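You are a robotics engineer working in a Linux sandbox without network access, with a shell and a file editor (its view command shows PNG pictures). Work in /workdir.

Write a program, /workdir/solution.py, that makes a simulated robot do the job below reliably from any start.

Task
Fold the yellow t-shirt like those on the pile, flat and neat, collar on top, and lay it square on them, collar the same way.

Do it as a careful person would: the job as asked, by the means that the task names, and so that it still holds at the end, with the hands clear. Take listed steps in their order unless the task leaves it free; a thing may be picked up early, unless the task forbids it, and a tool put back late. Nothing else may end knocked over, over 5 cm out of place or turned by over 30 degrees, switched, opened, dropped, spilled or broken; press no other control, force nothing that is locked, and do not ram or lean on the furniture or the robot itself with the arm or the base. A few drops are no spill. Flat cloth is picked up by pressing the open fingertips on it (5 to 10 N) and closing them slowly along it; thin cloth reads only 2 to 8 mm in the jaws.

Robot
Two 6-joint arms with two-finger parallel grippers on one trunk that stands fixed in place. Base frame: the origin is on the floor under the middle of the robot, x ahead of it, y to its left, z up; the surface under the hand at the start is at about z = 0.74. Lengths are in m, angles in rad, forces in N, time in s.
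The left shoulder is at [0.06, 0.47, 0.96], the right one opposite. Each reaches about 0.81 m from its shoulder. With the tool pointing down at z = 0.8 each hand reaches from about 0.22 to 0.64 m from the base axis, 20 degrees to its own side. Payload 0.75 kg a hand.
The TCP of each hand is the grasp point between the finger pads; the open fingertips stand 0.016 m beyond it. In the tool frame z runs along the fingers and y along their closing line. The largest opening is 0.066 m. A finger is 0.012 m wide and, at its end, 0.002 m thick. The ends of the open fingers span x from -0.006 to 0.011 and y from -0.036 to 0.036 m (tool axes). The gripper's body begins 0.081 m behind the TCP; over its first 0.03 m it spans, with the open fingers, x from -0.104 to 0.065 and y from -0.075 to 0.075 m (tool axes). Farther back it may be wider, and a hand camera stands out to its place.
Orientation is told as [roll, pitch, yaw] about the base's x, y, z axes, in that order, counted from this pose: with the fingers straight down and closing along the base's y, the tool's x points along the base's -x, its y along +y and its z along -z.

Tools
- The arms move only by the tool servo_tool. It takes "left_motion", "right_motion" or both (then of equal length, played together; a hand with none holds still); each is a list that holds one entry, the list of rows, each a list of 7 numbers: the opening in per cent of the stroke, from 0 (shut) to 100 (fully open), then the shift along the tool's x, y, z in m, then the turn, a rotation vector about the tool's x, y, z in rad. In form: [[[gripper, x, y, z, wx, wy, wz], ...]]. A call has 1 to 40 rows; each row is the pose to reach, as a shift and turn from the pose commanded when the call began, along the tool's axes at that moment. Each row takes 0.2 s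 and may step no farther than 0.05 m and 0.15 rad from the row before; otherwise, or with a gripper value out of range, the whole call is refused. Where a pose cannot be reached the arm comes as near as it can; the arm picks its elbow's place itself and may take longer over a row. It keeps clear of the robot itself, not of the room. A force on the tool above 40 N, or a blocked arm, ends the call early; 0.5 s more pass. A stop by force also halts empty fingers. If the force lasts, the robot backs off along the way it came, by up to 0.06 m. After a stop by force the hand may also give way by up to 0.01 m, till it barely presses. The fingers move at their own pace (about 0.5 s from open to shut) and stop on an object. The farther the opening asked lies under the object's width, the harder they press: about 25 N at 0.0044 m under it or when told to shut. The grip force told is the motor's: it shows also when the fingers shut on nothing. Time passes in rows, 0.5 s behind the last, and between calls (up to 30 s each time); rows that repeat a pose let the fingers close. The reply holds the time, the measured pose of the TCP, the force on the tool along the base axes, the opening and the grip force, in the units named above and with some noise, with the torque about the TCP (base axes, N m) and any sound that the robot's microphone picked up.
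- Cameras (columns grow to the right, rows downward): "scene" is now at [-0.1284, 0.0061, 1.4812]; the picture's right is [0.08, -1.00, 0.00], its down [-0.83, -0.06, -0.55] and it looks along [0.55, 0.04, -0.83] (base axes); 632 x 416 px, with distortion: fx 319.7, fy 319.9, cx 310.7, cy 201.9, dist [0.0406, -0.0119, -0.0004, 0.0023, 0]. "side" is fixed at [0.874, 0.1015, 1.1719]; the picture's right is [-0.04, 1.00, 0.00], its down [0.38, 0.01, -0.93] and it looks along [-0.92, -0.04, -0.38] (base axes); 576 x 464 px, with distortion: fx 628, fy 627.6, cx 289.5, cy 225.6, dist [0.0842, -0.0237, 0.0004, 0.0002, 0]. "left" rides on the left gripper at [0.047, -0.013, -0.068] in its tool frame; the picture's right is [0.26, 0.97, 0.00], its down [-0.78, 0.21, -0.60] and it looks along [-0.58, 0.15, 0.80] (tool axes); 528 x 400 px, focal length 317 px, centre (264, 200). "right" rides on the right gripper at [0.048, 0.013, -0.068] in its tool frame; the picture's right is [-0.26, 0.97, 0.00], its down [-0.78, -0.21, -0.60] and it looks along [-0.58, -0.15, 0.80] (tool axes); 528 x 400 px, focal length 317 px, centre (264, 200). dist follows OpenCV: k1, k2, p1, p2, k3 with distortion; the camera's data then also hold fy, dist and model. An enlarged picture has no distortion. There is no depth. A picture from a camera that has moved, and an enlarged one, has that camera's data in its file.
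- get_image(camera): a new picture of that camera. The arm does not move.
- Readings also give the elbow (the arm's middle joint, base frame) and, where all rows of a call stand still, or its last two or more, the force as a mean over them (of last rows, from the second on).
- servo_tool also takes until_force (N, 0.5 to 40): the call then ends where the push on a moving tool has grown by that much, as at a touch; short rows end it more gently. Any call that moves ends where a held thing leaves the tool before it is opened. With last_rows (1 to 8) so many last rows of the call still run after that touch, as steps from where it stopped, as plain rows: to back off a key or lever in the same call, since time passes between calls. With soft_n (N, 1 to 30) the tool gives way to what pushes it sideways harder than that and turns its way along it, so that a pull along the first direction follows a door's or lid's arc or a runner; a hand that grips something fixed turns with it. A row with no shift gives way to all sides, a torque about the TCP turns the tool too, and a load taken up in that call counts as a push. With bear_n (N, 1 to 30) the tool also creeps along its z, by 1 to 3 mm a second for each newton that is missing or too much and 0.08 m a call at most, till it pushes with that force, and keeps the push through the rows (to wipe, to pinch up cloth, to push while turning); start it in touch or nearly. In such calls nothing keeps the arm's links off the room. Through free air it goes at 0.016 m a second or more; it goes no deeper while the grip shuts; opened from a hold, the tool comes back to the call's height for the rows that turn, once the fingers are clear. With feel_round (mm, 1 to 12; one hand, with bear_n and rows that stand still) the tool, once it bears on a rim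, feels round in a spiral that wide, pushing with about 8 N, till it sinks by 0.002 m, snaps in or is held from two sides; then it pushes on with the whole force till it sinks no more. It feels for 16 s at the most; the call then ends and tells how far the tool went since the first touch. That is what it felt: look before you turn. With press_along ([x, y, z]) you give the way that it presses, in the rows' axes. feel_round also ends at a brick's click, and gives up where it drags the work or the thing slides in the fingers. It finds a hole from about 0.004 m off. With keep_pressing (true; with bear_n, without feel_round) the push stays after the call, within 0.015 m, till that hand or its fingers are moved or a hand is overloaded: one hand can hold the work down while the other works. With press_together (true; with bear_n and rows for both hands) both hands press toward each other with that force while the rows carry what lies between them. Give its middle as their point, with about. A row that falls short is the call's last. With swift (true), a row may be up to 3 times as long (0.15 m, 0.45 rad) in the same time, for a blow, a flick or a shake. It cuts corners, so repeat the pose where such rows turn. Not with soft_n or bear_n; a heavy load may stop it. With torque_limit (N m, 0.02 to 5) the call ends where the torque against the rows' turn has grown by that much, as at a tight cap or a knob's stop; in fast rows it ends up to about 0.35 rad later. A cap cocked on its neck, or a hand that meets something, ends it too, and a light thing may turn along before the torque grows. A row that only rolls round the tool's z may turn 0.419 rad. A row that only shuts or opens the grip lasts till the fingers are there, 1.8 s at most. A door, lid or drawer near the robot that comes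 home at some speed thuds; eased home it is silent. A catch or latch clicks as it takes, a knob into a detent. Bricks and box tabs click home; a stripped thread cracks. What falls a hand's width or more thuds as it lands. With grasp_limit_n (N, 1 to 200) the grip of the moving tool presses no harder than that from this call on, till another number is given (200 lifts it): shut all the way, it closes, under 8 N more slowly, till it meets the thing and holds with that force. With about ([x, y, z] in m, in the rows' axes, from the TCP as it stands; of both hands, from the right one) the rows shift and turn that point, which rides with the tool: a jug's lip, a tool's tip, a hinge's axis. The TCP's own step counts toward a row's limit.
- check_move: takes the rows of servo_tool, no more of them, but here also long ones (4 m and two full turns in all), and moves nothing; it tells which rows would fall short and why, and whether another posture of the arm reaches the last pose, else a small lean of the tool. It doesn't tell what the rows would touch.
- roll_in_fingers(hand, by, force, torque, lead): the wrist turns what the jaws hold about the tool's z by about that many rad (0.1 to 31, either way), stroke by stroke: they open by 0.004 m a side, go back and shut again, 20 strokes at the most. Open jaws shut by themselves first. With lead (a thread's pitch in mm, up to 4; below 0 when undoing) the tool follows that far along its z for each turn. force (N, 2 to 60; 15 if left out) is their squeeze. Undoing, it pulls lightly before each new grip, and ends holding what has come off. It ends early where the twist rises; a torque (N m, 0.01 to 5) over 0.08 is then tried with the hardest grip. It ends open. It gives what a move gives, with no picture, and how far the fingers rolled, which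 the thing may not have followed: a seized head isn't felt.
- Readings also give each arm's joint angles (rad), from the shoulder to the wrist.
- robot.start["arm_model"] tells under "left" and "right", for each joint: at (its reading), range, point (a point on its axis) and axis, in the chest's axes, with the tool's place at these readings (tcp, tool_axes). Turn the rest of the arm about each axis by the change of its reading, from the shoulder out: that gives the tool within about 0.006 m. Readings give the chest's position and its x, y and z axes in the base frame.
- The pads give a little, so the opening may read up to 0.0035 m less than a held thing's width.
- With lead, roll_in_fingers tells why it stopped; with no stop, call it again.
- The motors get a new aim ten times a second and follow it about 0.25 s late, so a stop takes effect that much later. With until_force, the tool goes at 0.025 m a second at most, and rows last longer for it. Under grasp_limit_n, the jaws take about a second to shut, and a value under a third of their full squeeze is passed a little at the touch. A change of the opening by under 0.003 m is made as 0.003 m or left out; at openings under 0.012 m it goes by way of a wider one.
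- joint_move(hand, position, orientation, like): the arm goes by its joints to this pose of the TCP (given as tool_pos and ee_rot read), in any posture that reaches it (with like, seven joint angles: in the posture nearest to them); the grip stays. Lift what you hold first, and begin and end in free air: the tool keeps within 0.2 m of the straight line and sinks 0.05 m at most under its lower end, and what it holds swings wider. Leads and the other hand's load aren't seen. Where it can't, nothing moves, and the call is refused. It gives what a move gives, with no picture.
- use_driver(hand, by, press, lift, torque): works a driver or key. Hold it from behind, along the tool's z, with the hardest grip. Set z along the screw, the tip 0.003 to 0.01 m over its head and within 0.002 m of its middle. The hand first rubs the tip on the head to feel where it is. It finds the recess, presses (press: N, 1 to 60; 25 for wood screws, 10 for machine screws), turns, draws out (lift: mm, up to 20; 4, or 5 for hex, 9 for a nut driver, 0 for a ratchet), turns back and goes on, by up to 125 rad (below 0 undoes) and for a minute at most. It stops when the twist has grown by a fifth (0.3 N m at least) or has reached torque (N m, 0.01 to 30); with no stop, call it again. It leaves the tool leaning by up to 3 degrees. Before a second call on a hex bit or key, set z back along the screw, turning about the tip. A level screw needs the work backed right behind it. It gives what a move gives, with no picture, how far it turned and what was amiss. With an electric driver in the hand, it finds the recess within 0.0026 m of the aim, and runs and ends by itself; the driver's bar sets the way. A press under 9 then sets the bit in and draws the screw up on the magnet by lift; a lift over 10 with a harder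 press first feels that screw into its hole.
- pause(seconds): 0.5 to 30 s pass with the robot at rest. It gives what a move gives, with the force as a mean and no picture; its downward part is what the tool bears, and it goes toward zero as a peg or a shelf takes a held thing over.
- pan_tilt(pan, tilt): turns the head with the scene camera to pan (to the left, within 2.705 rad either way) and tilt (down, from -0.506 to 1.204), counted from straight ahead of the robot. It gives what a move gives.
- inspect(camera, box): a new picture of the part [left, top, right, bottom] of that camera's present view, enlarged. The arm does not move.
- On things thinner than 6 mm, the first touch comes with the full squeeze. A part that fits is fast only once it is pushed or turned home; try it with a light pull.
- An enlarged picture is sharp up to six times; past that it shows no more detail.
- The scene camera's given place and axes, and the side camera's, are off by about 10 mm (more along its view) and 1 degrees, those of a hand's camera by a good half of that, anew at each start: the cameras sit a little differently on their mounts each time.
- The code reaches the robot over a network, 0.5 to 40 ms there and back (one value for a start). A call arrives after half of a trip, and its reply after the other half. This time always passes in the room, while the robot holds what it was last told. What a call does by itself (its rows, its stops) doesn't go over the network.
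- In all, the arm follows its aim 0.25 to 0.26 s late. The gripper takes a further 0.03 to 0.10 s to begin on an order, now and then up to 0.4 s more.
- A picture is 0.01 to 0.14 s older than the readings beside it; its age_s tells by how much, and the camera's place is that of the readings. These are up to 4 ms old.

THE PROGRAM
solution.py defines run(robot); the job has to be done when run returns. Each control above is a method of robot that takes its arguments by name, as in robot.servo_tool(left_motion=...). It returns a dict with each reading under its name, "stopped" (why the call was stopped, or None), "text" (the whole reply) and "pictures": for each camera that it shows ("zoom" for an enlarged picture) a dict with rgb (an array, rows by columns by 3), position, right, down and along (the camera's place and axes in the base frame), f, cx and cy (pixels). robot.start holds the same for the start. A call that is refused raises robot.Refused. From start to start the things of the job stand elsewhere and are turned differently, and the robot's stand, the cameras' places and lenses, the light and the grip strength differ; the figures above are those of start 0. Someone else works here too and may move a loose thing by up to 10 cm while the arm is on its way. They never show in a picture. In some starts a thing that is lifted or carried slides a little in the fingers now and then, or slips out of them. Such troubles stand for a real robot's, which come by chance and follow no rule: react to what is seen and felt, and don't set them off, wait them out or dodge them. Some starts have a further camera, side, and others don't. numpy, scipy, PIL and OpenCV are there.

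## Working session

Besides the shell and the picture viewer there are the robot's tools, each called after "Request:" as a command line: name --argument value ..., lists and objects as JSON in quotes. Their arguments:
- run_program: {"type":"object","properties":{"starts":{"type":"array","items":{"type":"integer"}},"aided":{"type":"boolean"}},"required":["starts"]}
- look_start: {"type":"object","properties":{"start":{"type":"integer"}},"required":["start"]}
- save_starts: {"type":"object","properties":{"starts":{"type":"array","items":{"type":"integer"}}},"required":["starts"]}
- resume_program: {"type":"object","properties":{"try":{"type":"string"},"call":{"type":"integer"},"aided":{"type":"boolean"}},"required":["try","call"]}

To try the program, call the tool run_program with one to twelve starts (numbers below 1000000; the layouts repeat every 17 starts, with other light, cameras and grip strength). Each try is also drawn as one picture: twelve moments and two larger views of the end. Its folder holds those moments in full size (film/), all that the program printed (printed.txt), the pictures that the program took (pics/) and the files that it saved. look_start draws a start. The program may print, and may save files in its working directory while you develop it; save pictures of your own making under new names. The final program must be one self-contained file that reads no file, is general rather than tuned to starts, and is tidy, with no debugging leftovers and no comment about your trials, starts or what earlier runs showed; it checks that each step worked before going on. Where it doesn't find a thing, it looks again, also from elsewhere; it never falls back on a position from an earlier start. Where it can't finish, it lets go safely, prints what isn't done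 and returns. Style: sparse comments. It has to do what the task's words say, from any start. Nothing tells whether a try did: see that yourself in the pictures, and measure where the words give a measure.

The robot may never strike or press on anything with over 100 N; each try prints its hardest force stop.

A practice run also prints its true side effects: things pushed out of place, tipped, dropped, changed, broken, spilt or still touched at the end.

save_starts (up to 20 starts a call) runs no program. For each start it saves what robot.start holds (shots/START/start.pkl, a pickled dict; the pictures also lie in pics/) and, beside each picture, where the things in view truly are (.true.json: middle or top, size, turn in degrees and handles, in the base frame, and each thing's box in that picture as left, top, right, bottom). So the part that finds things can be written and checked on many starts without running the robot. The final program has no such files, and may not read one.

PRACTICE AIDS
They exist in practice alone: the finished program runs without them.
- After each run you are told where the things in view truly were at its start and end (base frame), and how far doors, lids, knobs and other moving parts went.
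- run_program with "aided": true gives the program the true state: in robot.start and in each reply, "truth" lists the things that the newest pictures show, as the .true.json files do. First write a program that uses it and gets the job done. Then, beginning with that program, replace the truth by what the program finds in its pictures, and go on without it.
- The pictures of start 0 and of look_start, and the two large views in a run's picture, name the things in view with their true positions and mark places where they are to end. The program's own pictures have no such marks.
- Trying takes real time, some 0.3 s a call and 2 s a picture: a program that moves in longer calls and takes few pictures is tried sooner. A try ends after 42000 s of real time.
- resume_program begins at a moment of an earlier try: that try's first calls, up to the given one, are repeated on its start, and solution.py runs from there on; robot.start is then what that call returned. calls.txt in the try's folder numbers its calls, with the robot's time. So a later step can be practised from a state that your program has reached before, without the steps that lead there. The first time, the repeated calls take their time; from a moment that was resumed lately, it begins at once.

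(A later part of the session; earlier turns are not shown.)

```bash
cd /workdir/dev; cat see.py shape.py
```

```text
RES, X_TOP, Y_LEFT, ROWS, COLS = 0.002, 0.95, 0.75, 400, 760


def to_xy(px):
    px = np.asarray(px, float)
    return np.stack([X_TOP - px[..., 1] * RES, Y_LEFT - px[..., 0] * RES], -1)


def to_px(xy):
    xy = np.asarray(xy, float)
    return np.stack([(Y_LEFT - xy[..., 1]) / RES, (X_TOP - xy[..., 0]) / RES], -1)


def lift(xy, z):
    xy = np.asarray(xy, float)
    return np.concatenate([xy[..., :2], np.full(xy.shape[:-1] + (1,), float(z))], -1)


GRID = to_xy(np.stack(np.meshgrid(np.arange(COLS), np.arange(ROWS)), -1))


def disc(r):
    return cv2.getStructuringElement(cv2.MORPH_ELLIPSE, (2 * r + 1, 2 * r + 1))


def opened(mask, r):
    return cv2.morphologyEx(mask.astype(np.uint8), cv2.MORPH_OPEN, disc(r)) > 0


def near_to(mask, r):
    return cv2.dilate(mask.astype(np.uint8), disc(r)) > 0


def top_view(cam, z):
    uv = project(cam, lift(GRID, z)).astype(np.float32)
    return cv2.remap(cam['rgb'], uv[..., 0], uv[..., 1], cv2.INTER_LINEAR).astype(np.float32)


def colours(im):
    """Masks of what is warm-coloured, yellow and green in a picture."""
    r, g, b = np.moveaxis(cv2.GaussianBlur(im, (0, 0), 0.8) + 1, -1, 0)
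    chroma = 3 * ((r + g) / 2 - b) / (r + g + b)
    lit = r + g + b > 70
    warm = lit & (chroma > 0.33)
    return warm, warm & (chroma > 0.47) & (g > 0.64 * r) & (g < 1.01 * r), warm & (g > 1.04 * r)


def leaf_in(im, cloth):
    """Mask of the green leaf that is printed on the yellow shirt's front."""
    r, g, _ = np.moveaxis(cv2.GaussianBlur(im, (0, 0), 0.8) + 1, -1, 0)
    cloth = cloth & colours(im)[0]
    return opened(cloth & (g / r > np.median((g / r)[cloth]) + 0.12) & (r < 0.85 * np.median(r[cloth])), 1) if cloth.any() else cloth


def paleness(im):
    """High on white cloth and low on the blue table, even where that shines."""
    return 1.5 * im[..., 0] - 0.5 * im[..., 2]


def biggest(mask, weight=None):
    n, lab = cv2.connectedComponents(mask.astype(np.uint8))
    score = np.bincount(lab.ravel(), (mask if weight is None else weight & mask).ravel(), n)
    return (lab == score.argmax()) & mask


def filled(mask, most=1500):
    n, lab, stats, _ = cv2.connectedComponentsWithStats((~mask).astype(np.uint8), connectivity=4)
    return mask | (stats[:, 4] < most)[lab]


def hull(mask):
    return cv2.fillConvexPoly(np.zeros(mask.shape, np.uint8), cv2.convexHull(cv2.findNonZero(mask.astype(np.uint8))), 1) > 0


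def outline(mask):
    return to_xy(max(cv2.findContours(mask.astype(np.uint8), cv2.RETR_EXTERNAL, cv2.CHAIN_APPROX_NONE)[0], key=len)[:, 0])


def sample(img, xy):
    q = np.round(to_px(xy)).astype(int)
    return img[np.clip(q[..., 1], 0, ROWS - 1), np.clip(q[..., 0], 0, COLS - 1)]


def fingertip(cam, p, R):
    """Pixel of the shut fingers' tip, seen against a lighter ground."""
    v = cv2.GaussianBlur(cam['rgb'].astype(np.float32), (0, 0), 1.0).max(2)
    dark = cv2.morphologyEx((v < 0.62 * np.percentile(v, 60)).astype(np.uint8), cv2.MORPH_OPEN, disc(2))
    lab = cv2.connectedComponents(dark)[1]
    u, w = project(cam, p - 0.09 * R[:, 2]).astype(int)
    near = lab[max(w - 30, 0):max(w + 30, 1), max(u - 60, 0):max(u + 60, 1)]
    if not near.any():
        return None
    q = np.argwhere(lab == np.bincount(near[near > 0]).argmax())[:, ::-1].astype(float)
    s = q @ unit(project(cam, p) - project(cam, p - 0.05 * R[:, 2]))
    return q[s > s.max() - 2].mean(0)


def reaches(h, xy):
    return (np.linalg.norm(xy - A(0.06, 0.47 * SIDE[h]), axis=-1) < 0.675) & (xy[..., 0] > 0.215)


class View:
    """The table seen from above, with the yellow shirt picked out."""

    def __init__(self, im, table):
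        self.im = im  #D
        warm, self.yellow, green = colours(im)
        near = cv2.morphologyEx((self.yellow & table).astype(np.uint8), cv2.MORPH_OPEN, disc(2))
        near = cv2.morphologyEx(near, cv2.MORPH_CLOSE, disc(30)) | cv2.dilate(near, disc(3))
        cloth = warm & table & ((near > 0) | ~green)
        self.mask = filled(biggest(cv2.morphologyEx(cloth.astype(np.uint8), cv2.MORPH_OPEN, disc(1)) > 0, self.yellow))
        self.area = self.mask.sum() * RES ** 2
        self.found = self.area > 0.004
        if self.found:
            self.points = GRID[self.mask]
            self.centre = self.points.mean(0)
            self.edge = outline(self.mask)
            slope = sample(np.dstack(np.gradient(cv2.GaussianBlur(self.mask.astype(np.float32), (0, 0), 3))), self.edge)
            self.normal = slope / (np.linalg.norm(slope, axis=1, keepdims=True) + 1e-9)
            self.depth = cv2.distanceTransform(self.mask.astype(np.uint8), cv2.DIST_L2, 5) * RES
            self.leaf = leaf_in(im, self.depth > 0.02)

    def hold(self, h, xy, inset=0.014, yaw=None, half=0.0):
        """The nearest point that the hand reaches, inset inside the outline, with cloth under both fingertips."""
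        side = half * way((yaw or 0.0) + np.pi / 2)
        room = np.minimum(sample(self.depth, self.points + side), sample(self.depth, self.points - side))
        lack = np.maximum(inset - self.depth[self.mask], 0) + np.maximum(0.004 - room, 0)
        return self.points[np.argmin(np.linalg.norm(self.points - xy, axis=1) + 30 * lack + 9 * ~reaches(h, self.points))]

    def outward(self, xy):
        near = np.linalg.norm(self.points - xy, axis=1)
        return unit(xy - self.points[near < near.min() + 0.05].mean(0))

    def farthest(self, xy):
        return self.edge[np.linalg.norm(self.edge - xy, axis=1).argmax()]

    def nearest(self, xy):
        return self.edge[np.linalg.norm(self.edge - xy, axis=1).argmin()]

    def tips(self):
        """Corners of the outline as (sharpness, point, outward direction), sharpest first."""
        cover = cv2.filter2D(self.mask.astype(np.float32), -1, disc(20) / np.float32(disc(20).sum()))
        sharp = 0.5 - sample(cover, self.edge)
        out = []
        for i in np.argsort(-sharp):
            p = self.edge[i]
            if sharp[i] < 0.07:
                break
            if all(np.linalg.norm(p - q[1]) > 0.035 for q in out):
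                out.append((sharp[i], p, unit(p - self.points[np.linalg.norm(self.points - p, axis=1) < 0.04].mean(0))))
        return out


class Eyes:
    def __init__(self, robot):
        self.robot = robot
        self.fix = np.zeros(10)
        self.table = np.ones((ROWS, COLS), bool)
        self.left_edge = Y_LEFT
        self.face(0.0)

    def face(self, pan):
        self.robot.pan_tilt(pan=pan, tilt=0.87)
        self.wide = self.robot.get_image(camera='scene')['pictures']['scene']

    def seek(self, find, name):
        """What find() sees, from straight ahead or else with the head turned to either side."""
        thing = find()
        for pan in (-0.45, 0.45, 0.0):
            if thing.found:
                break
            self.face(pan)
            thing = find()
            if thing.found and pan:
                self.face(0.0)
        if not thing.found:
            raise Setback('the %s is not in sight' % name)
        return thing

    def fixed(self, cam, fix=None):
        fix = self.fix if fix is None else fix
        return {**cam, 'position': cam['position'] + fix[:3], **{k: turn(fix[3:6]) @ cam[k] for k in ('right', 'down', 'along')}}

    def offset(self, h):
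        return self.fix[6:8] if h == 'left' else self.fix[8:10]

    def whole(self):
        self.wide = self.robot.get_image(camera='scene')['pictures']['scene']
        return self.fixed(self.wide)

    def zoom(self, pts, margin=12):
        """Enlarged picture that takes in these points of space."""
        uv = project(self.fixed(self.wide), pts)
        h, w = self.wide['rgb'].shape[:2]
        lo, hi = np.maximum(uv.min(0) - margin, 0), np.minimum(uv.max(0) + margin, (w, h))
        return self.robot.inspect(camera='scene', box=[int(v) for v in (*lo, *hi)])['pictures']['zoom']

    def find_table(self):
        im = top_view(self.whole(), TABLE)
        ground = np.median(im[(GRID[..., 0] > 0.3) & (GRID[..., 0] < 0.8) & (abs(GRID[..., 1]) < 0.5)], 0)
        like = np.linalg.norm(im / (im.sum(2, keepdims=True) + 1) - ground / ground.sum(), axis=2) < 0.045
        like = biggest(cv2.morphologyEx((like & (im.sum(2) > 0.5 * ground.sum())).astype(np.uint8), cv2.MORPH_OPEN, disc(5)) > 0)
        self.table = near_to(hull(like), 3)
        band = like & (GRID[..., 0] > 0.3) & (GRID[..., 0] < 0.7)
        self.left_edge = float(np.median([GRID[r, band[r], 1].max() for r in np.nonzero(band.any(1))[0]]))

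    def calibrate(self, seen):
        """Fits the camera's mounting error and each hand's offset to sightings (hand, picture, tip, pixel)."""
        def misfit(x):
            d = [(on_plane(self.fixed(cam, x), px, tip[2]) - tip)[:2] - (x[6:8] if h == 'left' else x[8:10]) for h, cam, tip, px in seen]
            return np.r_[np.ravel(d) / 0.002, x[:3] / 0.012, x[3:6] / 0.02, x[6:] / 0.003]
        self.fix = least_squares(misfit, np.zeros(10), loss='soft_l1', x_scale=0.01).x
        return np.linalg.norm(misfit(self.fix)[:-10].reshape(-1, 2), axis=1) * 0.002

    def shirt(self, z):
        view = View(top_view(self.whole(), z), self.table)
        if view.found:
            view = View(top_view(self.fixed(self.zoom(lift(view.edge, z), 16)), z), self.table)
        return view

    def over_table(self, z):
        """Where things of this height are seen against the table."""
        eye = self.fixed(self.wide)['position']
        behind = eye[:2] + (GRID - eye[:2]) * (eye[2] - TABLE) / (eye[2] - z)
        return sample(~near_to(~self.table, 8), behind) & (GRID[..., 0] > 0.205) & (GRID[..., 0] < 0.85)

    def pile(self, glance=False):
        """The pile in a new, enlarged picture, or at a glance in the last one."""
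        z = PILE_TOP - 0.007
        table = self.over_table(z)
        pile = Pile(top_view(self.fixed(self.wide) if glance else self.whole(), z), table)
        if pile.found and not glance:
            closer = Pile(top_view(self.fixed(self.zoom(lift(pile.frame(BOX * pile.size), z), 16)), z), table)
            pile = closer if closer.found else pile
        return pile

    def has_moved(self, frame):
        """Whether the pile has left this frame since the last picture."""
        before = paleness(top_view(self.fixed(self.wide), PILE_TOP))
        now = paleness(top_view(self.whole(), PILE_TOP))
        gap = gap_to(frame, GRID)
        light = 0.6 * np.median(before[gap < 0]) + 0.4 * np.median(before[self.table])
        return opened((now > light) & ~near_to(before > light, 3) & (gap < 0.1), 2).sum() > 150


# Half the outline of the shirt lying flat: along it from the back of the neck, and across it.
HALF = A([0, 0], [0.013, 0.053], [-0.033, 0.137], [-0.104, 0.249], [-0.188, 0.195], [-0.175, 0.16], [-0.415, 0.158])
CUFF, HEM = HALF[3], HALF[6]
SHAPE = np.vstack([HALF, HALF[:0:-1] * (1, -1)])
FOLDED = A(0.229, 0.189)
BOX = A([0.5, 0.5], [-0.5, 0.5], [-0.5, -0.5], [0.5, -0.5])


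def traced(corners, gap=0.012):
    """Points along a polygon that runs anticlockwise, and their outward normals."""
    points, normals = [], []
    for a, b in zip(corners, np.roll(corners, -1, 0)):
        n = max(1, round(np.linalg.norm(b - a) / gap))
        points += [a + (b - a) * (k + 0.5) / n for k in range(n)]
        normals += [unit(A(b[1] - a[1], a[0] - b[0]))] * n
    return np.array(points), np.array(normals)


RIM, RIM_OUT = traced(SHAPE)
TOP, BOTTOM = RIM[:, 0] > -0.24, RIM[:, 0] < -0.29
SHOULDERS = (RIM[:, 0] > -0.065) & (abs(RIM[:, 1]) < 0.185)
YOKE = (RIM[:, 0] > -0.04) & (abs(RIM[:, 1]) < 0.11)


def spin(angle):
    return A([np.cos(angle), -np.sin(angle)], [np.sin(angle), np.cos(angle)])


class Frame:
    """A place and direction on the table."""

    def __init__(self, origin, angle):
        self.origin, self.angle = np.asarray(origin, float), float(wrap(angle))

    def __call__(self, local):
        return self.origin + np.asarray(local, float) @ spin(self.angle).T

    def local(self, xy):
        return (np.asarray(xy, float) - self.origin) @ spin(self.angle)


class Match:
    """The pose in which a part of the flat shirt's outline best fits the outline that is seen."""

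    def __init__(self, view, part, guess=None):
        self.view = view
        self.tree = cKDTree(np.c_[view.edge, 0.02 * view.normal])
        guesses = [Frame(guess(A(u, 0)), guess.angle) for u in (0, -0.01, -0.02)] if guess else self.guesses(part)
        self.frame = max((self.refined(f, part) for f in guesses), key=lambda f: self.near(f)[0][part].sum())
        self.fit = self.near(self.frame)[0]
        self.score = self.fit[part].mean()

    def guesses(self, part):
        found, view = [], self.view
        edge, normal = view.edge[::3], view.normal[::3]
        for angle in np.arange(0, 2 * np.pi, 0.1):
            i, j = np.nonzero(RIM_OUT[part] @ spin(angle).T @ normal.T > 0.93)
            cell = np.floor((edge[j] - (RIM[part] @ spin(angle).T)[i] - view.centre) / 0.008 + 80).astype(int).clip(0, 159)
            votes = cv2.GaussianBlur(np.bincount(cell @ (160, 1), minlength=160 * 160).reshape(160, 160).astype(np.float32), (0, 0), 1)
            found.append((votes.max(), Frame(view.centre + (np.array(divmod(votes.argmax(), 160)) - 79.5) * 0.008, angle)))
        return [frame for _, frame in sorted(found, key=lambda f: -f[0])[:14]]

    def near(self, frame):
        gap, j = self.tree.query(np.c_[frame(RIM), 0.02 * RIM_OUT @ spin(frame.angle).T])
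        return np.exp(-(gap / 0.014) ** 4), self.view.edge[j]

    def refined(self, frame, part):
        for _ in range(8):
            weight, seen = self.near(frame)
            weight = np.sqrt(weight * part)
            miss = ((frame.local(seen) - RIM) * RIM_OUT).sum(1)
            rate = np.c_[RIM_OUT, RIM[:, 0] * RIM_OUT[:, 1] - RIM[:, 1] * RIM_OUT[:, 0]] * weight[:, None]
            move = np.linalg.solve(rate.T @ rate + np.diag([0.3, 0.3, 0.01]), rate.T @ (miss * weight))
            frame = Frame(frame(move[:2]), frame.angle + move[2])
        return frame


def rectangle(mask, about=None):
    """Frame and size of the rectangle that an area fills; it points along the longer side, or nearest to about."""
    points = GRID[mask]
    angles = np.arange(-np.pi / 2, np.pi / 2, 0.01) if about is None else about + np.arange(-0.75, 0.75, 0.01)
    spans = np.array([np.diff(np.percentile(points[::3] @ spin(a), (2, 98), axis=0), axis=0)[0] for a in angles])
    angle = angles[np.argmin(spans.prod(1) + (about is None) * (spans[:, 0] < spans[:, 1]))]
    lo, hi = np.percentile(points @ spin(angle), (0.2, 99.8), axis=0)
    return Frame(spin(angle) @ (lo + hi) / 2, angle), hi - lo + 2 * RES


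def gap_to(frame, xy):
    """How far points lie outside the pile with this frame; inside it is below zero."""
    out = abs(frame.local(xy)) - FOLDED / 2
    return np.linalg.norm(np.maximum(out, 0), axis=-1) + np.minimum(out.max(-1), 0)


def reach_out(view, frame, side, station, band=0.01):
    """How far the cloth reaches to one side (1 or -1) of the frame's axis at a station along it."""
    u, v = frame.local(view.edge).T
    return (side * v)[abs(u - station) < band].max(initial=0)


class Pile:
    """The top shirt of the pile: its frame points from its middle to its collar."""

    def __init__(self, im, table):
        pale, plain = paleness(im), table & ~colours(im)[0]
        ground = np.median(pale[plain])
        core = biggest(opened(plain & (pale > 0.45 * ground + 0.55 * np.percentile(pale[plain], 99)), 4))
        self.found = core.sum() * RES ** 2 > 0.012
        if self.found:
            white = np.median(im[core], 0)
            mask = hull(biggest(opened(plain & (pale > 0.45 * ground + 0.55 * paleness(white)), 1), core))
            self.frame, self.size = rectangle(mask)
            picture = self.frame.local(GRID[opened(mask & (im[..., 2] * white[0] < 0.82 * im[..., 0] * white[2]), 2)])
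            self.found = len(picture) > 100 and (abs(self.size - FOLDED) < 0.035).all()
            log('   pile size', self.size.round(3), len(picture))  #D
        if self.found and picture[:, 0].mean() > 0:
            self.frame = Frame(self.frame.origin, self.frame.angle + np.pi)


class Bundle:
    """The folded shirt: its frame points from its middle to its collar, roughly toward the angle about."""

    def __init__(self, view, about):
        self.mask = biggest(view.mask & hull(biggest(opened(view.yellow & view.mask, 2))))
        self.edge = outline(self.mask)
        self.frame, self.size = rectangle(self.mask, about)
        self.leaf = self.frame.local(GRID[view.leaf & ~near_to(~self.mask, 10)])

    def flaw(self):
        stations = np.arange(0.015 - self.size[0] / 2, self.size[0] / 2 - 0.03, 0.01)
        sides = [[reach_out(self, self.frame, s, u, 0.005) for u in stations] for s in (1, -1)]
        fill = self.mask.sum() * RES ** 2 / self.size.prod()
        log('   bundle', self.frame.origin.round(3), round(np.degrees(self.frame.angle)), self.size.round(3), 'fill', round(fill, 3), 'out', [round(max(s) - np.median(s), 3) for s in sides], 'leaf', len(self.leaf), self.leaf.mean(0).round(3) if len(self.leaf) else '')  #D
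        if (abs(self.size - FOLDED) > 0.023).any():
            return 'the folded shirt is not the size of the others'
        if fill < 0.85 or max(max(side) - np.median(side) for side in sides) > 0.014:
            return 'the folded shirt is not square'
        if len(self.leaf) < 5 or abs(self.leaf[:, 1].mean()) > 0.05:
            return 'the front does not show in the middle'
```

```bash
cd /workdir/dev; cat act.py push.py e1.py; cat mk.sh fin.sh
```

```text
UP = A(0, 0, 1)
PARK = {'left': A(0.29, 0.42, 1.08), 'right': A(0.29, -0.5, 1.08)}
STROKE = 0.00066


def low_pose(h, xy, z, R):
    """Pose with the fingertips at xy and z, or as little higher as keeps the gripper clear."""
    for rise in np.arange(0, 0.1, 0.003):
        p = lift(xy, z + rise) - 0.016 * in_reach(h, lift(xy, z + rise + 0.012), R)[:, 2]
        lean = in_reach(h, p, R)
        if (p + BODY[:8] @ lean.T)[:, 2].min() > TABLE + 0.012 and platform_gap(p, lean) > -0.008:
            break
    return p, lean


def give(h, p, R):
    """How far the arm yields to an upward force, in m per N; it is stiffer where the fingers point away from it."""
    return np.linalg.norm(p[:2] - A(0.06, 0.47 * SIDE[h])) ** 2 / (250 + 280 * max(0.0, R[:2, 2] @ outward(h, p)))


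def nearest_yaw(h, xy, yaw):
    """Of the two yaws that close along the same line, the one that twists the wrist less."""
    home = heading(outward(h, xy))
    return home + (yaw - home + np.pi / 2) % np.pi - np.pi / 2


class Hands:
    """Picking up, carrying and laying down cloth."""

    def __init__(self, robot):
        self.robot = robot
        self.arms = Arms(robot)
        self.yaw = {h: 0.0 for h in HANDS}
        self.held = ()
        self.park(opening=0)
        self.eyes = Eyes(robot)

    def park(self, hands=HANDS, opening=60):
        a = self.arms
        for step in (0.12, 0.06, 0.03):
            rise = {}
            for h in hands:
                p, R = a.cmd[h]
                rise[h] = (lift(p[:2] - np.clip(0.04 - slack(h, p, R), 0, 0.04) * outward(h, p), max(p[2], 0.87)),)
            if a.go([{**rise, 'step': step / 2}, {h: (PARK[h], tool(), opening) for h in hands}], step=step, swift=True):
                if not any(a.astray(h) for h in hands):
                    return
            st(a, 'PARK STOP')  #D
            a.cmd.update({h: a.pose(h) for h in hands if a.astray(h)})

    def calibrate(self):
        a, eyes, seen = self.arms, self.eyes, []
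        for x, y in ((0.3, 0.36), (0.58, 0.4), (0.57, 0.2), (0.33, 0.1)):
            a.go({h: (A(x, SIDE[h] * y - (0.1 if h == 'right' else 0), 0.875), tool(), 0) for h in HANDS}, step=0.08, swift=True)
            a.go({h: (a.cmd[h][0] - 0.015 * UP,) for h in HANDS})
            for h in HANDS:
                p, R = a.pose(h)
                cam = eyes.zoom([p + A(0, 0.1, -0.05), p + A(0, -0.1, -0.05), p + 0.12 * UP])
                px, tip = fingertip(cam, p, R), p + R @ A(0.003, 0, 0.016)
                if px is not None and np.linalg.norm(on_plane(cam, px, tip[2]) - tip) < 0.06:
                    seen.append((h, cam, tip, px))
        misfit = eyes.calibrate(seen)
        log('calibration', (misfit * 1000).round(1), (eyes.fix * 1000).round())  #D
        self.park()
        eyes.find_table()

    def tip(self, h):
        p, R = self.arms.pose(h)
        return (p + 0.016 * R[:, 2])[:2] + self.eyes.offset(h)

    def tip_height(self, h):
        p, R = self.arms.pose(h)
        return p[2] + 0.016 * R[2, 2]

    def lag(self, h):
        return (self.arms.pos(h) - self.arms.cmd[h][0]).clip(-0.02, 0.02)

    def empty(self, h):
        return self.arms.r[h + '_width'] < 0.0006

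    def place(self, h, xy, z, R=None):
        return low_pose(h, xy - self.eyes.offset(h), z, tool(self.yaw[h]) if R is None else R)

    def carry(self, legs, **kw):
        a = self.arms
        if not a.go(legs, **kw):
            st(a, 'STOP')  #D
            raise Setback('a move was stopped')
        if any(self.empty(h) for h in self.held):
            st(a, 'LOST')  #D
            raise Setback('the cloth slipped')

    def touch_down(self, poses, opening, force=10.5, hover=0.04, again=False):
        """Brings the open hands down on poses (hand -> (position, rotation)); gives the positions that press with the force."""
        a = self.arms
        above = [] if again else [{h: (p + (hover + 0.07) * UP, R, opening / STROKE) for h, (p, R) in poses.items()}]
        self.carry(above + [{**{h: (p + hover * UP, R, opening / STROKE) for h, (p, R) in poses.items()}, 'step': 0.04}], step=0.1, swift=True)
        soft = {h: give(h, *poses[h]) for h in poses}
        aim = {h: p - self.lag(h) * (1, 1, 0) - 0.8 * force * soft[h] * UP for h, (p, R) in poses.items()}
        for _ in range(6):
            self.carry({h: (aim[h],) for h in poses}, step=0.025)
            st(a, 'down', poses)  #D
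            felt = {h: a.r[h + '_force'][2] for h in poses}
            for h in poses:
                aim[h] = aim[h] - (max(force - felt[h], -10) * soft[h] + 0.003 * (felt[h] < 4.5)) * UP
            if min(felt.values()) > max(force - 3.5, 5.0):
                break
        return aim

    def pinch(self, holds, toward, opening=0.036, hover=0.04, rise=0.04, ground=TABLE):
        """holds: hand -> (point, yaw). Presses the open fingertips on the cloth there and shuts them.

        A hand that comes up empty tries again a little nearer to the point toward."""
        a = self.arms
        for attempt in range(3):
            poses = {h: pinch_pose(h, xy - self.eyes.offset(h), yaw, ground) for h, (xy, yaw) in holds.items()}
            for h, (p, R) in poses.items():
                home = heading(outward(h, p))
                self.yaw[h] = home + wrap(heading([R[1, 1], -R[0, 1]]) - home)
            aim = self.touch_down(poses, opening, 10.5 + 1.5 * attempt, hover, attempt > 0)
            top = {h: lift(aim[h], a.pos(h)[2] + rise + 0.01) for h in poses}
            a.go([{h: (aim[h],) for h in poses}] + [{h: (aim[h] + 0.0012 * k * UP, None, 0) for h in poses} for k in (-1, 0, -1, 0, 1)] +
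                 [{h: (top[h],) for h in poses}])
            st(a, 'shut', poses)  #D
            self.held = tuple(h for h in HANDS if (h in self.held or h in poses) and not self.empty(h))
            holds = {h: (xy + 0.007 * unit(toward - xy), yaw) for h, (xy, yaw) in holds.items() if self.empty(h)}
            if not holds:
                return
        raise Setback('the fingers came up empty')

    def nip(self, holds, opening, tilt, thick):
        """holds: hand -> (point on an edge, level direction into the cloth). Gives the thinner hold.

        One finger pins the cloth while the other sweeps the edge, with all its layers, up against it."""
        a, poses, across = self.arms, {}, {}
        for h, (xy, inward) in holds.items():
            foot = lift(xy - self.eyes.offset(h) - 0.009 * inward, TABLE)
            R = in_reach(h, foot + lift(0.6 * opening * inward, 0.02), tool(heading(inward) + SIDE[h] * np.pi / 2, tilt * inward))
            across[h] = R[:, 1] * np.sign(R[:2, 1] @ inward)
            poses[h] = foot + (opening / 2 + 0.002) * across[h] - 0.016 * R[:, 2], R
        aim = self.touch_down(poses, opening, 8.5, 0.045)
        legs = [{h: (aim[h],) for h in poses}]
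        for width in np.linspace(opening, 0, 8)[1:]:
            rise = max(0.0, thick - width)
            legs.append({h: (aim[h] + (opening - width) / 2 * across[h] * (1, 1, -1) + rise * (across[h][2] + 0.5) * UP, None, width / STROKE)
                         for h in poses})
        legs += [{h: (legs[-1][h][0] + z * UP,) for h in poses} for z in (0.0012, 0.0024, 0.0036, 0.025)]
        self.carry(legs)
        self.held = tuple(poses)
        st(a, 'nipped', poses)  #D
        return min(a.r[h + '_width'] for h in poses)

    def unclasp(self):
        """Opens the upper fingers and draws the lower ones out from under the cloth."""
        a, self.held = self.arms, ()
        wide, clear = {}, {}
        for h in HANDS:
            p, R = a.cmd[h]
            wide[h] = (p + 0.016 * R[:, 1] * np.sign(R[2, 1]), None, 55)
            clear[h] = (wide[h][0] - 0.05 * lift(unit(R[:2, 2]), 0) + 0.008 * UP,)
        a.go([{**wide, 'rows': 3}, {**clear, 'rows': 3}, {h: (clear[h][0] + 0.04 * UP,) for h in HANDS}])
        self.park()

    def unnip(self):
        """Opens both hands and lifts them outward off the cloth."""
        a, self.held = self.arms, ()
        legs = [{h: (a.cmd[h][0] + A(-0.3 * out, SIDE[h] * out, up), None, 45) for h in HANDS} for out, up in ((0, 0.008), (0.024, 0.025), (0.034, 0.08))]
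        a.go([{**leg, 'rows': rows} for leg, rows in zip(legs, (3, 2, 1))])
        self.park()

    def let_go(self, opening=60, away=(0, 0), hands=None):
        a = self.arms
        hands = hands or self.held or HANDS
        self.held = tuple(h for h in self.held if h not in hands)
        a.go([{h: (None, None, opening) for h in hands},
              {h: (a.cmd[h][0] + lift(away, 0.04),) for h in hands}])
        self.park(hands if self.held else HANDS)

    def set_down(self, goals):
        """Brings the fingertips to goals (hand -> (point, height, rotation)), making up for the arms' lag."""
        self.carry({h: self.place(h, xy - 0.7 * self.lag(h)[:2].clip(-0.012, 0.012), z - 0.004, R) for h, (xy, z, R) in goals.items()}, step=0.02)
        for h, (xy, z, R) in goals.items(): log('   set down', h, 'off', ((self.tip(h) - xy) * 1000).round(), 'z', self.arms.pos(h)[2])  #D

    def pair(self, mid, z, span, turned=0.0):
        across = way(turned + np.pi / 2)
        legs = {}
        for h in HANDS:
            xy = mid + SIDE[h] * span / 2 * across
            out = outward(h, xy)
            R = tool(heading(out) + np.clip(self.yaw[h] + turned - heading(out), -2.0, 2.0), max(0.0, 2.5 * (z - 1.0)) * out)
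            legs[h] = self.place(h, xy, z, R) if z < 0.83 else (lift(xy, z) - 0.016 * R[:, 2], R)
        return legs

    def hold_up(self, mid, z, limit):
        """Lifts what both hands hold and draws it taut between them; gives the span."""
        line = self.tip('left') - self.tip('right')
        span = np.linalg.norm(line)
        for h in HANDS:
            self.yaw[h] -= wrap(heading(line) - np.pi / 2)
        self.carry(self.pair(mid, z, span), step=0.07, swift=True)
        while True:
            got = np.linalg.norm(self.tip('left') - self.eyes.offset('left') - self.tip('right') + self.eyes.offset('right'))
            log('   span %.3f got %.3f' % (span, got))  #D
            if span - got > 0.018 or span >= limit - 0.008:
                return got
            span = min(span + 0.035, limit)
            self.carry(self.pair(mid, z, span))


def trail(start, end, top, bottom):
    """Way down for the hand of a hanging cloth, so that the cloth lies out taut from start toward end."""
    return [(start + s * (end - start), bottom + h * (top - bottom)) for s, h in ((0.34, 0.72), (0.66, 0.42), (0.89, 0.16), (1.0, 0.0))]


RUN_UP = 0.032
FORWARD_LEAN = 0.33, 0.45, 0.58, 0.7, 0.16
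ANY_LEAN = FORWARD_LEAN + (0.0, -0.16)


def as_complex(xy):
    return np.asarray(xy)[..., 0] + 1j * np.asarray(xy)[..., 1]


def as_xy(z):
    return np.stack([np.real(z), np.imag(z)], -1)


class Pushes:
    """Ways to slide the pile with two fingertips on one of its sides; places and directions are complex numbers."""

    def __init__(self, leans, keep_off=()):
        self.leans = np.array(leans)
        self.keep_off = as_complex(np.reshape(keep_off, (-1, 2)))
        kinds = np.meshgrid(range(4), np.arange(0.015, 0.56, 0.015), np.arange(-4, 4.1, 0.5), np.arange(-0.16, 0.17, 0.08))
        side, length, bend, slip = (v.reshape(-1, 1) for v in kinds)
        self.normal, half = 1j ** side, FOLDED[side % 2] / 2
        aside = -0.012 * bend - half * slip
        self.twist = np.exp(1j * length * bend * np.linspace(0, 1, 7))
        steps = np.c_[0 * length, self.twist[:, 1:] + self.twist[:, :-1]] * length / 12
        self.shift = self.normal * (1 + 1j * slip) * np.cumsum(steps, 1)
        self.touch = 0.004 - half + 1j * aside.clip(-0.042, 0.042)
        strain = (0.0007 * bend ** 2 + 0.1 * slip ** 2) * np.sqrt(length) + 0.4 * np.maximum(abs(aside) - 0.05, 0)
        self.cost = (0.008 + 0.02 * length + strain)[:, 0]

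    def tracks(self, place, facing):
        """For each push from this pose: the pile's places and facings, the fingertips' places and the ways they face."""
        places, facings = place + facing * self.shift, facing * self.twist
        normals = facings * self.normal
        tips = places + normals * self.touch
        return places, facings, np.c_[tips[:, 0] - RUN_UP * normals[:, 0], tips], np.c_[normals[:, 0], normals]

    def lean(self, h, tips, normals):
        """The best lean of the fingers at each of these places, or nan where the hand cannot be."""
        lean, tips, normals = self.leans, tips[..., None], normals[..., None]
        wrist = abs(tips - 0.216 * np.sin(lean) * normals - (0.06 + 0.47j * SIDE[h]))
        rear = tips.real - (0.097 * np.sin(lean) + 0.075 * np.cos(lean)) * normals.real - 0.06 * abs(normals.imag)
        fine = (wrist > 0.19) & (wrist < 0.586 - 0.03 * np.maximum(lean - 0.4, 0)) & (rear > 0.19)
        return np.where(fine.any(-1), lean[fine.argmax(-1)], np.nan)

    def costs(self, place, facing):
        places, facings, tips, normals = self.tracks(place, facing)
        corners = places[..., None] + facings[..., None] * as_complex(BOX * FOLDED)
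        room = np.minimum(corners.real - 0.19, 0.7 - abs(corners.imag)).min(-1)
        for point in self.keep_off:
            local = (point - places) / facings
            room = np.minimum(room, np.maximum(abs(local.real) - FOLDED[0] / 2, abs(local.imag) - FOLDED[1] / 2) - 0.012)
        blocked = np.maximum(np.minimum(room[:, 0], 0) - room.min(1), 0)
        able = {h: np.isfinite(self.lean(h, tips, normals)).all(1) for h in HANDS}
        return self.cost + 3 * blocked + ~(able['left'] | able['right']), able['right']

    def first(self, frame, goal):
        """The first of the one or two pushes that best bring the pile to the goal: its hand and its stations."""
        aim = np.exp(1j * goal.angle)

        def miss(place, facing):
            return np.c_[as_xy(place) - goal.origin, 0.11 * np.angle(facing / aim)]

        start = as_complex(frame.origin), np.exp(1j * frame.angle)
        places, facings, tips, normals = self.tracks(*start)
        cost, by_right = self.costs(*start)
        left = miss(places[:, -1], facings[:, -1])
        rest = np.minimum((left ** 2).sum(1) / 0.04, 0.03 + 0.2 * np.linalg.norm(left * (2, 1, 1), axis=1))
        facing = aim / self.twist[:, -1:]
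        place = as_complex(goal.origin) - facing * self.shift[:, -1:]
        second = self.costs(place, facing)[0]
        usable = second < 0.05
        if usable.sum() > 8:
            gap, j = cKDTree(miss(place[usable, 0], facing[usable, 0])).query(left, 8, distance_upper_bound=0.05)
            rest = np.minimum(rest, (gap ** 2 / 0.04 + np.r_[second[usable], 0][j]).min(1))
        i = np.argmin(cost + rest)
        if cost[i] > 1:
            raise Setback('no hand can push the pile')
        h = 'right' if by_right[i] else 'left'
        self.last = places[i, -1], facings[i, -1]  #D
        log('   push', h, 'side', np.angle(self.normal[i, 0], True), 'aside', self.touch[i, 0].imag.round(3), 'slip', np.angle(self.shift[i, 1] / self.normal[i, 0]).round(2), 'to', places[i, -1].round(3), np.angle(facings[i, -1], True).round(), 'cost', cost[i].round(3), rest[i].round(3), self.lean(h, tips[i], normals[i]))  #D
        return h, as_xy(tips[i]), np.unwrap(np.angle(normals[i])), self.lean(h, tips[i], normals[i])


import time, json
CENTRES={0: [0.356, 0.144], 1: [0.31, 0.058], 2: [0.432, 0.026], 3: [0.407, 0.064], 4: [0.335, 0.037], 5: [0.369, -0.013], 6: [0.37, 0.004], 7: [0.435, 0.064], 8: [0.367, -0.008], 9: [0.437, 0.112], 10: [0.408, 0.106], 11: [0.479, 0.067], 12: [0.42, 0.076], 13: [0.43, 0.149], 14: [0.363, 0.149], 15: [0.389, 0.153], 16: [0.478, 0.121]}
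def layout(robot):
    c=shirt(robot.start)['centre']
    return min(CENTRES,key=lambda s:np.hypot(CENTRES[s][0]-c[0],CENTRES[s][1]-c[1]))
def shirt(r):
    return next((t for t in r.get('truth',[]) if 'own_corners' in t),None)
def st(a,tag='',hands=HANDS):
    r=a.r; print('%s t=%.1f real=%.0f'%(tag,r['t'],time.time()-T0),r['stopped'] or '',[l for l in r['text'].split('\n') if l.split(':')[0] not in r or 'sound' in l] or '')
    for h in hands: print('    ',h[0],r[h+'_tool_pos'],'err',((a.pos(h)-a.cmd[h][0])*1000).round().astype(int),'rerr %.2f'%Rot.from_matrix(a.pose(h)[1].T@a.cmd[h][1]).magnitude(),'F',r[h+'_force'],'w',r[h+'_width'],r[h+'_finger_force'])
def tr(r):
    t=shirt(r)
    if t: print('     truth',t['own_corners'],'neck',t['neck'],'open',t['lies_open'],'top',t['top_z'],[(q['centre'][:2],q['yaw']) for q in r['truth'] if 'folded' in q['name']])
    return t
def snap(robot,*cams):
    for c in cams: r=robot.get_image(camera=c) if isinstance(c,str) else robot.inspect(camera='scene',box=c)
    return tr(r)
T0=time.time()
import pickle,sys,builtins
LOG=open('log.txt','w',buffering=1)
def log(*a): builtins.print(*a,file=LOG)
_st,_tr=st,tr
def _redir(f):
    def g(*a,**k):
        so=sys.stdout; sys.stdout=LOG
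        try: return f(*a,**k)
        finally: sys.stdout=so
    return g
st,tr=_redir(_st),_redir(_tr)
N=[0]
def shot(job,tag):
    N[0]+=1; r=job.robot.inspect(camera='scene',box=[150,40,560,330]); tr(r)
    cv2.imwrite('v%02d_%s.jpg'%(N[0],tag),r['pictures']['zoom']['rgb'][:,:,::-1])
    if 'side' in job.robot.start.get('pictures',{}):
        cv2.imwrite('w%02d_%s.jpg'%(N[0],tag),job.robot.get_image(camera='side')['pictures']['side']['rgb'][:,:,::-1])
    log('v%02d_%s'%(N[0],tag))
def keep(job,view,tag,marks=()):
    N[0]+=1; name='v%02d_%s'%(N[0],tag)
    R=job.robot.check_move(left_motion=[[[50,0,0,0,0,0,0]]]); T=tr(R)
    cv2.imwrite(name+'_raw.png',view.im[:,:,::-1].astype(np.uint8))
    json.dump({'truth':T,'all':R.get('truth'),'marks':[list(map(float,m)) for m in marks],'fix':job.eyes.fix.tolist()},open(name+'.json','w'))
    log(name,'area %.4f'%view.area)
    return T
def hand_shot(job,h,tag):
    N[0]+=1
    cv2.imwrite('h%02d_%s_%s.jpg'%(N[0],tag,h),job.robot.get_image(camera=h)['pictures'][h]['rgb'][:,:,::-1])

def close(job, tag, hands=HANDS):
    N[0] += 1
    mid = np.mean([job.arms.pos(h) for h in hands], 0)
    cam = job.eyes.zoom([mid + A(0.12, 0.2, 0.03), mid + A(-0.16, -0.18, -0.06)], 4)
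    cv2.imwrite('z%02d_%s.jpg' % (N[0], tag), cam['rgb'][:, :, ::-1])
#!/bin/bash
# usage: mk.sh file...   (concatenated into solution.py)
cd /workdir/dev; cat "$@" > ../solution.py; python3 -m py_compile ../solution.py && echo built
#!/bin/bash
cd /workdir/dev; cat core.py see.py shape.py act.py push.py job.py | grep -v '#D$' | python3 -c "
import sys,re
s=sys.stdin.read()
s=re.sub(r'\n{4,}','\n\n\n',s); s=re.sub(r'\n\n\n(    )',r'\n\n\1',s)
open('../solution.py','w').write(s)"; python3 -m py_compile ../solution.py && echo built; python3 -m pyflakes ../solution.py 2>/dev/null
```

```bash
cd /workdir/runs; ls -d 024*; grep -n -A14 "push right" 024_start69/log.txt | tail -60 | cut -c1-220
```

```text
024_start62
024_start65
024_start68
024_start69
024_start70
024_start71
024_start73
024_start74
024_start76
024_start77
024_start78
024_start81
126:   push right side 90.0 aside 0.027 slip -0.19 to (0.343-0.021j) 5.0 cost 0.019 0.001 [0.33 0.33 0.33 0.33 0.33 0.33 0.33 0.33]
127-down t=139.7 real=3733  
128-     r [0.4517, -0.5726, 0.7576] err [1 5 8] rerr 0.03 F [-6.3, 0.5, 21.8] w 0.0657 1.1
129-   level 0.7495 risen 0.7436
130-   seg 1 [ 0.429 -0.538] z -4.8 lag [ -2.   6. -10.] F [6.2, -3.2, -3.4] 
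131-   seg 2 [ 0.416 -0.51 ] z 1.3 lag [-3.  5. -9.] F [7.0, -1.9, -2.6] 
132-   seg 3 [ 0.405 -0.483] z 3.0 lag [-1.  3. -6.] F [5.6, -3.6, -1.0] 
133-   seg 4 [ 0.397 -0.459] z 4.1 lag [ 3. -3. -2.] F [6.8, -4.7, 4.1] 
134-   seg 5 [ 0.39  -0.434] z 4.0 lag [ 7. -8.  2.] F [5.1, -8.0, 11.2] 
135-   seg 6 [ 0.376 -0.396] z -3.1 lag [ 3. -0. -1.] F [6.3, -2.0, 1.5] 
136-   seg 7 [ 0.364 -0.364] z -0.9 lag [ 0.  1. -2.] F [6.5, -0.9, -1.0] 
137-   seg 8 [ 0.359 -0.336] z 2.1 lag [ 4. -2.  0.] F [5.5, -2.3, 2.9] 
138-   seg 9 [ 0.356 -0.31 ] z 3.9 lag [ 8. -6.  4.] F [3.4, -6.5, 10.2] 
139-   seg 10 [ 0.34  -0.269] z -3.4 lag [-1.  3.  1.] F [-0.2, 0.3, 1.2] 
140-   seg 11 [ 0.333 -0.239] z -0.2 lag [-3.  1.  0.] F [-2.5, -1.3, 0.8] 
--
148:   push right side 90.0 aside 0.015 slip -0.16 to (0.327+0.05j) 5.0 cost 0.01 0.01 [0.33 0.33 0.33 0.33 0.33 0.33 0.33 0.33]
149-STOP t=159.0 real=3814 stopped in row 2 (right hand): the force on the tool passed its limit at 48 N (the readings are from after the stop); the commanded pose is now the measured one 
150-     l [0.2898, 0.4204, 1.0788] err [ 0  0 -1] rerr 0.01 F [2.9, -1.4, 2.3] w 0.0396 0.1
151-     r [0.3183, -0.1479, 0.7768] err [0 0 0] rerr 0.00 F [0.2, 0.8, 1.5] w 0.066 0.1
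152-FAILED a move was stopped
153-     truth [[0.661, 0.018, 0.755], [0.692, -0.046, 0.76], [0.643, -0.058, 0.765], [0.598, -0.004, 0.745]] neck [0.718, 0.007, 0.742] open 0.28 top 0.787 [([0.366, -0.22], -82.0)]
154-v20_clear_up area 0.0375
155-   pile size [0.213 0.178] 1548
156-   pile size [0.215 0.179] 1516
157-pile at [ 0.321 -0.027] 5 goal [ 0.41  -0.452] 30 {'left': 0.0, 'right': np.float64(-0.010500000000000708)}
158:   push right side -90.0 aside -0.006 slip 0.01 to (0.348-0.22j) 11.0 cost 0.012 0.014 [-0.16 -0.16  0.    0.16  0.33  0.33  0.33  0.33]
159-down t=166.8 real=3839  
160-     r [0.3064, 0.0957, 0.7586] err [-4 -1 14] rerr 0.01 F [-6.0, -11.1, 20.2] w 0.0644 0.1
161-   level 0.7498 risen 0.743
162-   seg 1 [0.298 0.06 ] z -7.0 lag [ -9.  -2. -12.] F [4.6, 11.6, -2.2] 
163-   seg 2 [0.301 0.024] z -4.7 lag [ -7.  -6. -17.] F [2.7, 3.2, -4.6] 
164-   seg 3 [ 0.307 -0.007] z 1.2 lag [ -4.  -4. -11.] F [1.8, 5.6, -3.5] 
165-   seg 4 [ 0.312 -0.034] z 12.6 lag [-2.  1.  2.] F [-2.5, -5.3, 1.1] 
166-   seg 5 [ 0.311 -0.052] z 11.0 lag [-7. 14. 13.] F [2.0, 11.3, 13.2] 
167-   seg 6 [ 0.315 -0.092] z -4.2 lag [-6.  7.  2.] F [2.2, 9.5, 4.6] 
168-   seg 7 [ 0.321 -0.129] z -4.7 lag [-4.  3. -3.] F [3.7, 8.3, 1.5] 
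169-   pile size [0.214 0.178] 1522
170-   pile size [0.215 0.18 ] 1481
171-pile at [ 0.346 -0.211] 6 goal [ 0.41  -0.452] 30 {'left': 0.0, 'right': np.float64(-0.07175000000000033)}
172:   push right side -90.0 aside -0.018 slip 0.03 to (0.418-0.454j) 28.0 cost 0.014 0.003 [0.33 0.33 0.33 0.33 0.33 0.33 0.33 0.33]
173-down t=181.1 real=3893  
174-     r [0.3156, -0.0836, 0.7607] err [-1  3 13] rerr 0.02 F [-3.4, -3.5, 15.2] w 0.0647 0.1
175-   level 0.7526 risen 0.7472
176-   seg 1 [ 0.316 -0.125] z -3.3 lag [-3. -1. -8.] F [3.3, 7.4, -3.1] 
177-   seg 2 [ 0.316 -0.158] z 0.9 lag [-3. -1. -8.] F [3.6, 6.7, -3.7] 
178-   seg 3 [ 0.318 -0.19 ] z 1.3 lag [-2. -0. -6.] F [4.5, 6.1, -3.3] 
179-   seg 4 [ 0.321 -0.222] z 1.9 lag [-3.  0. -5.] F [3.1, 6.8, -3.1] 
180-   seg 5 [ 0.327 -0.254] z 0.8 lag [-1.  1. -4.] F [2.6, 4.8, -3.8] 
181-   seg 6 [ 0.333 -0.286] z 0.1 lag [-1.  1. -4.] F [2.4, 4.8, -3.9] 
182-   seg 7 [ 0.342 -0.318] z 0.7 lag [ 1.  1. -3.] F [4.0, 3.3, -4.2] 
183-   seg 8 [ 0.35  -0.349] z 0.6 lag [ 0.  2. -2.] F [3.7, 3.3, -2.3] 
184-   seg 9 [ 0.362 -0.379] z 0.5 lag [ 1.  3. -2.] F [3.3, 4.1, -4.6] 
185-   pile size [0.214 0.174] 1504
186-   pile size [0.216 0.178] 1435
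```

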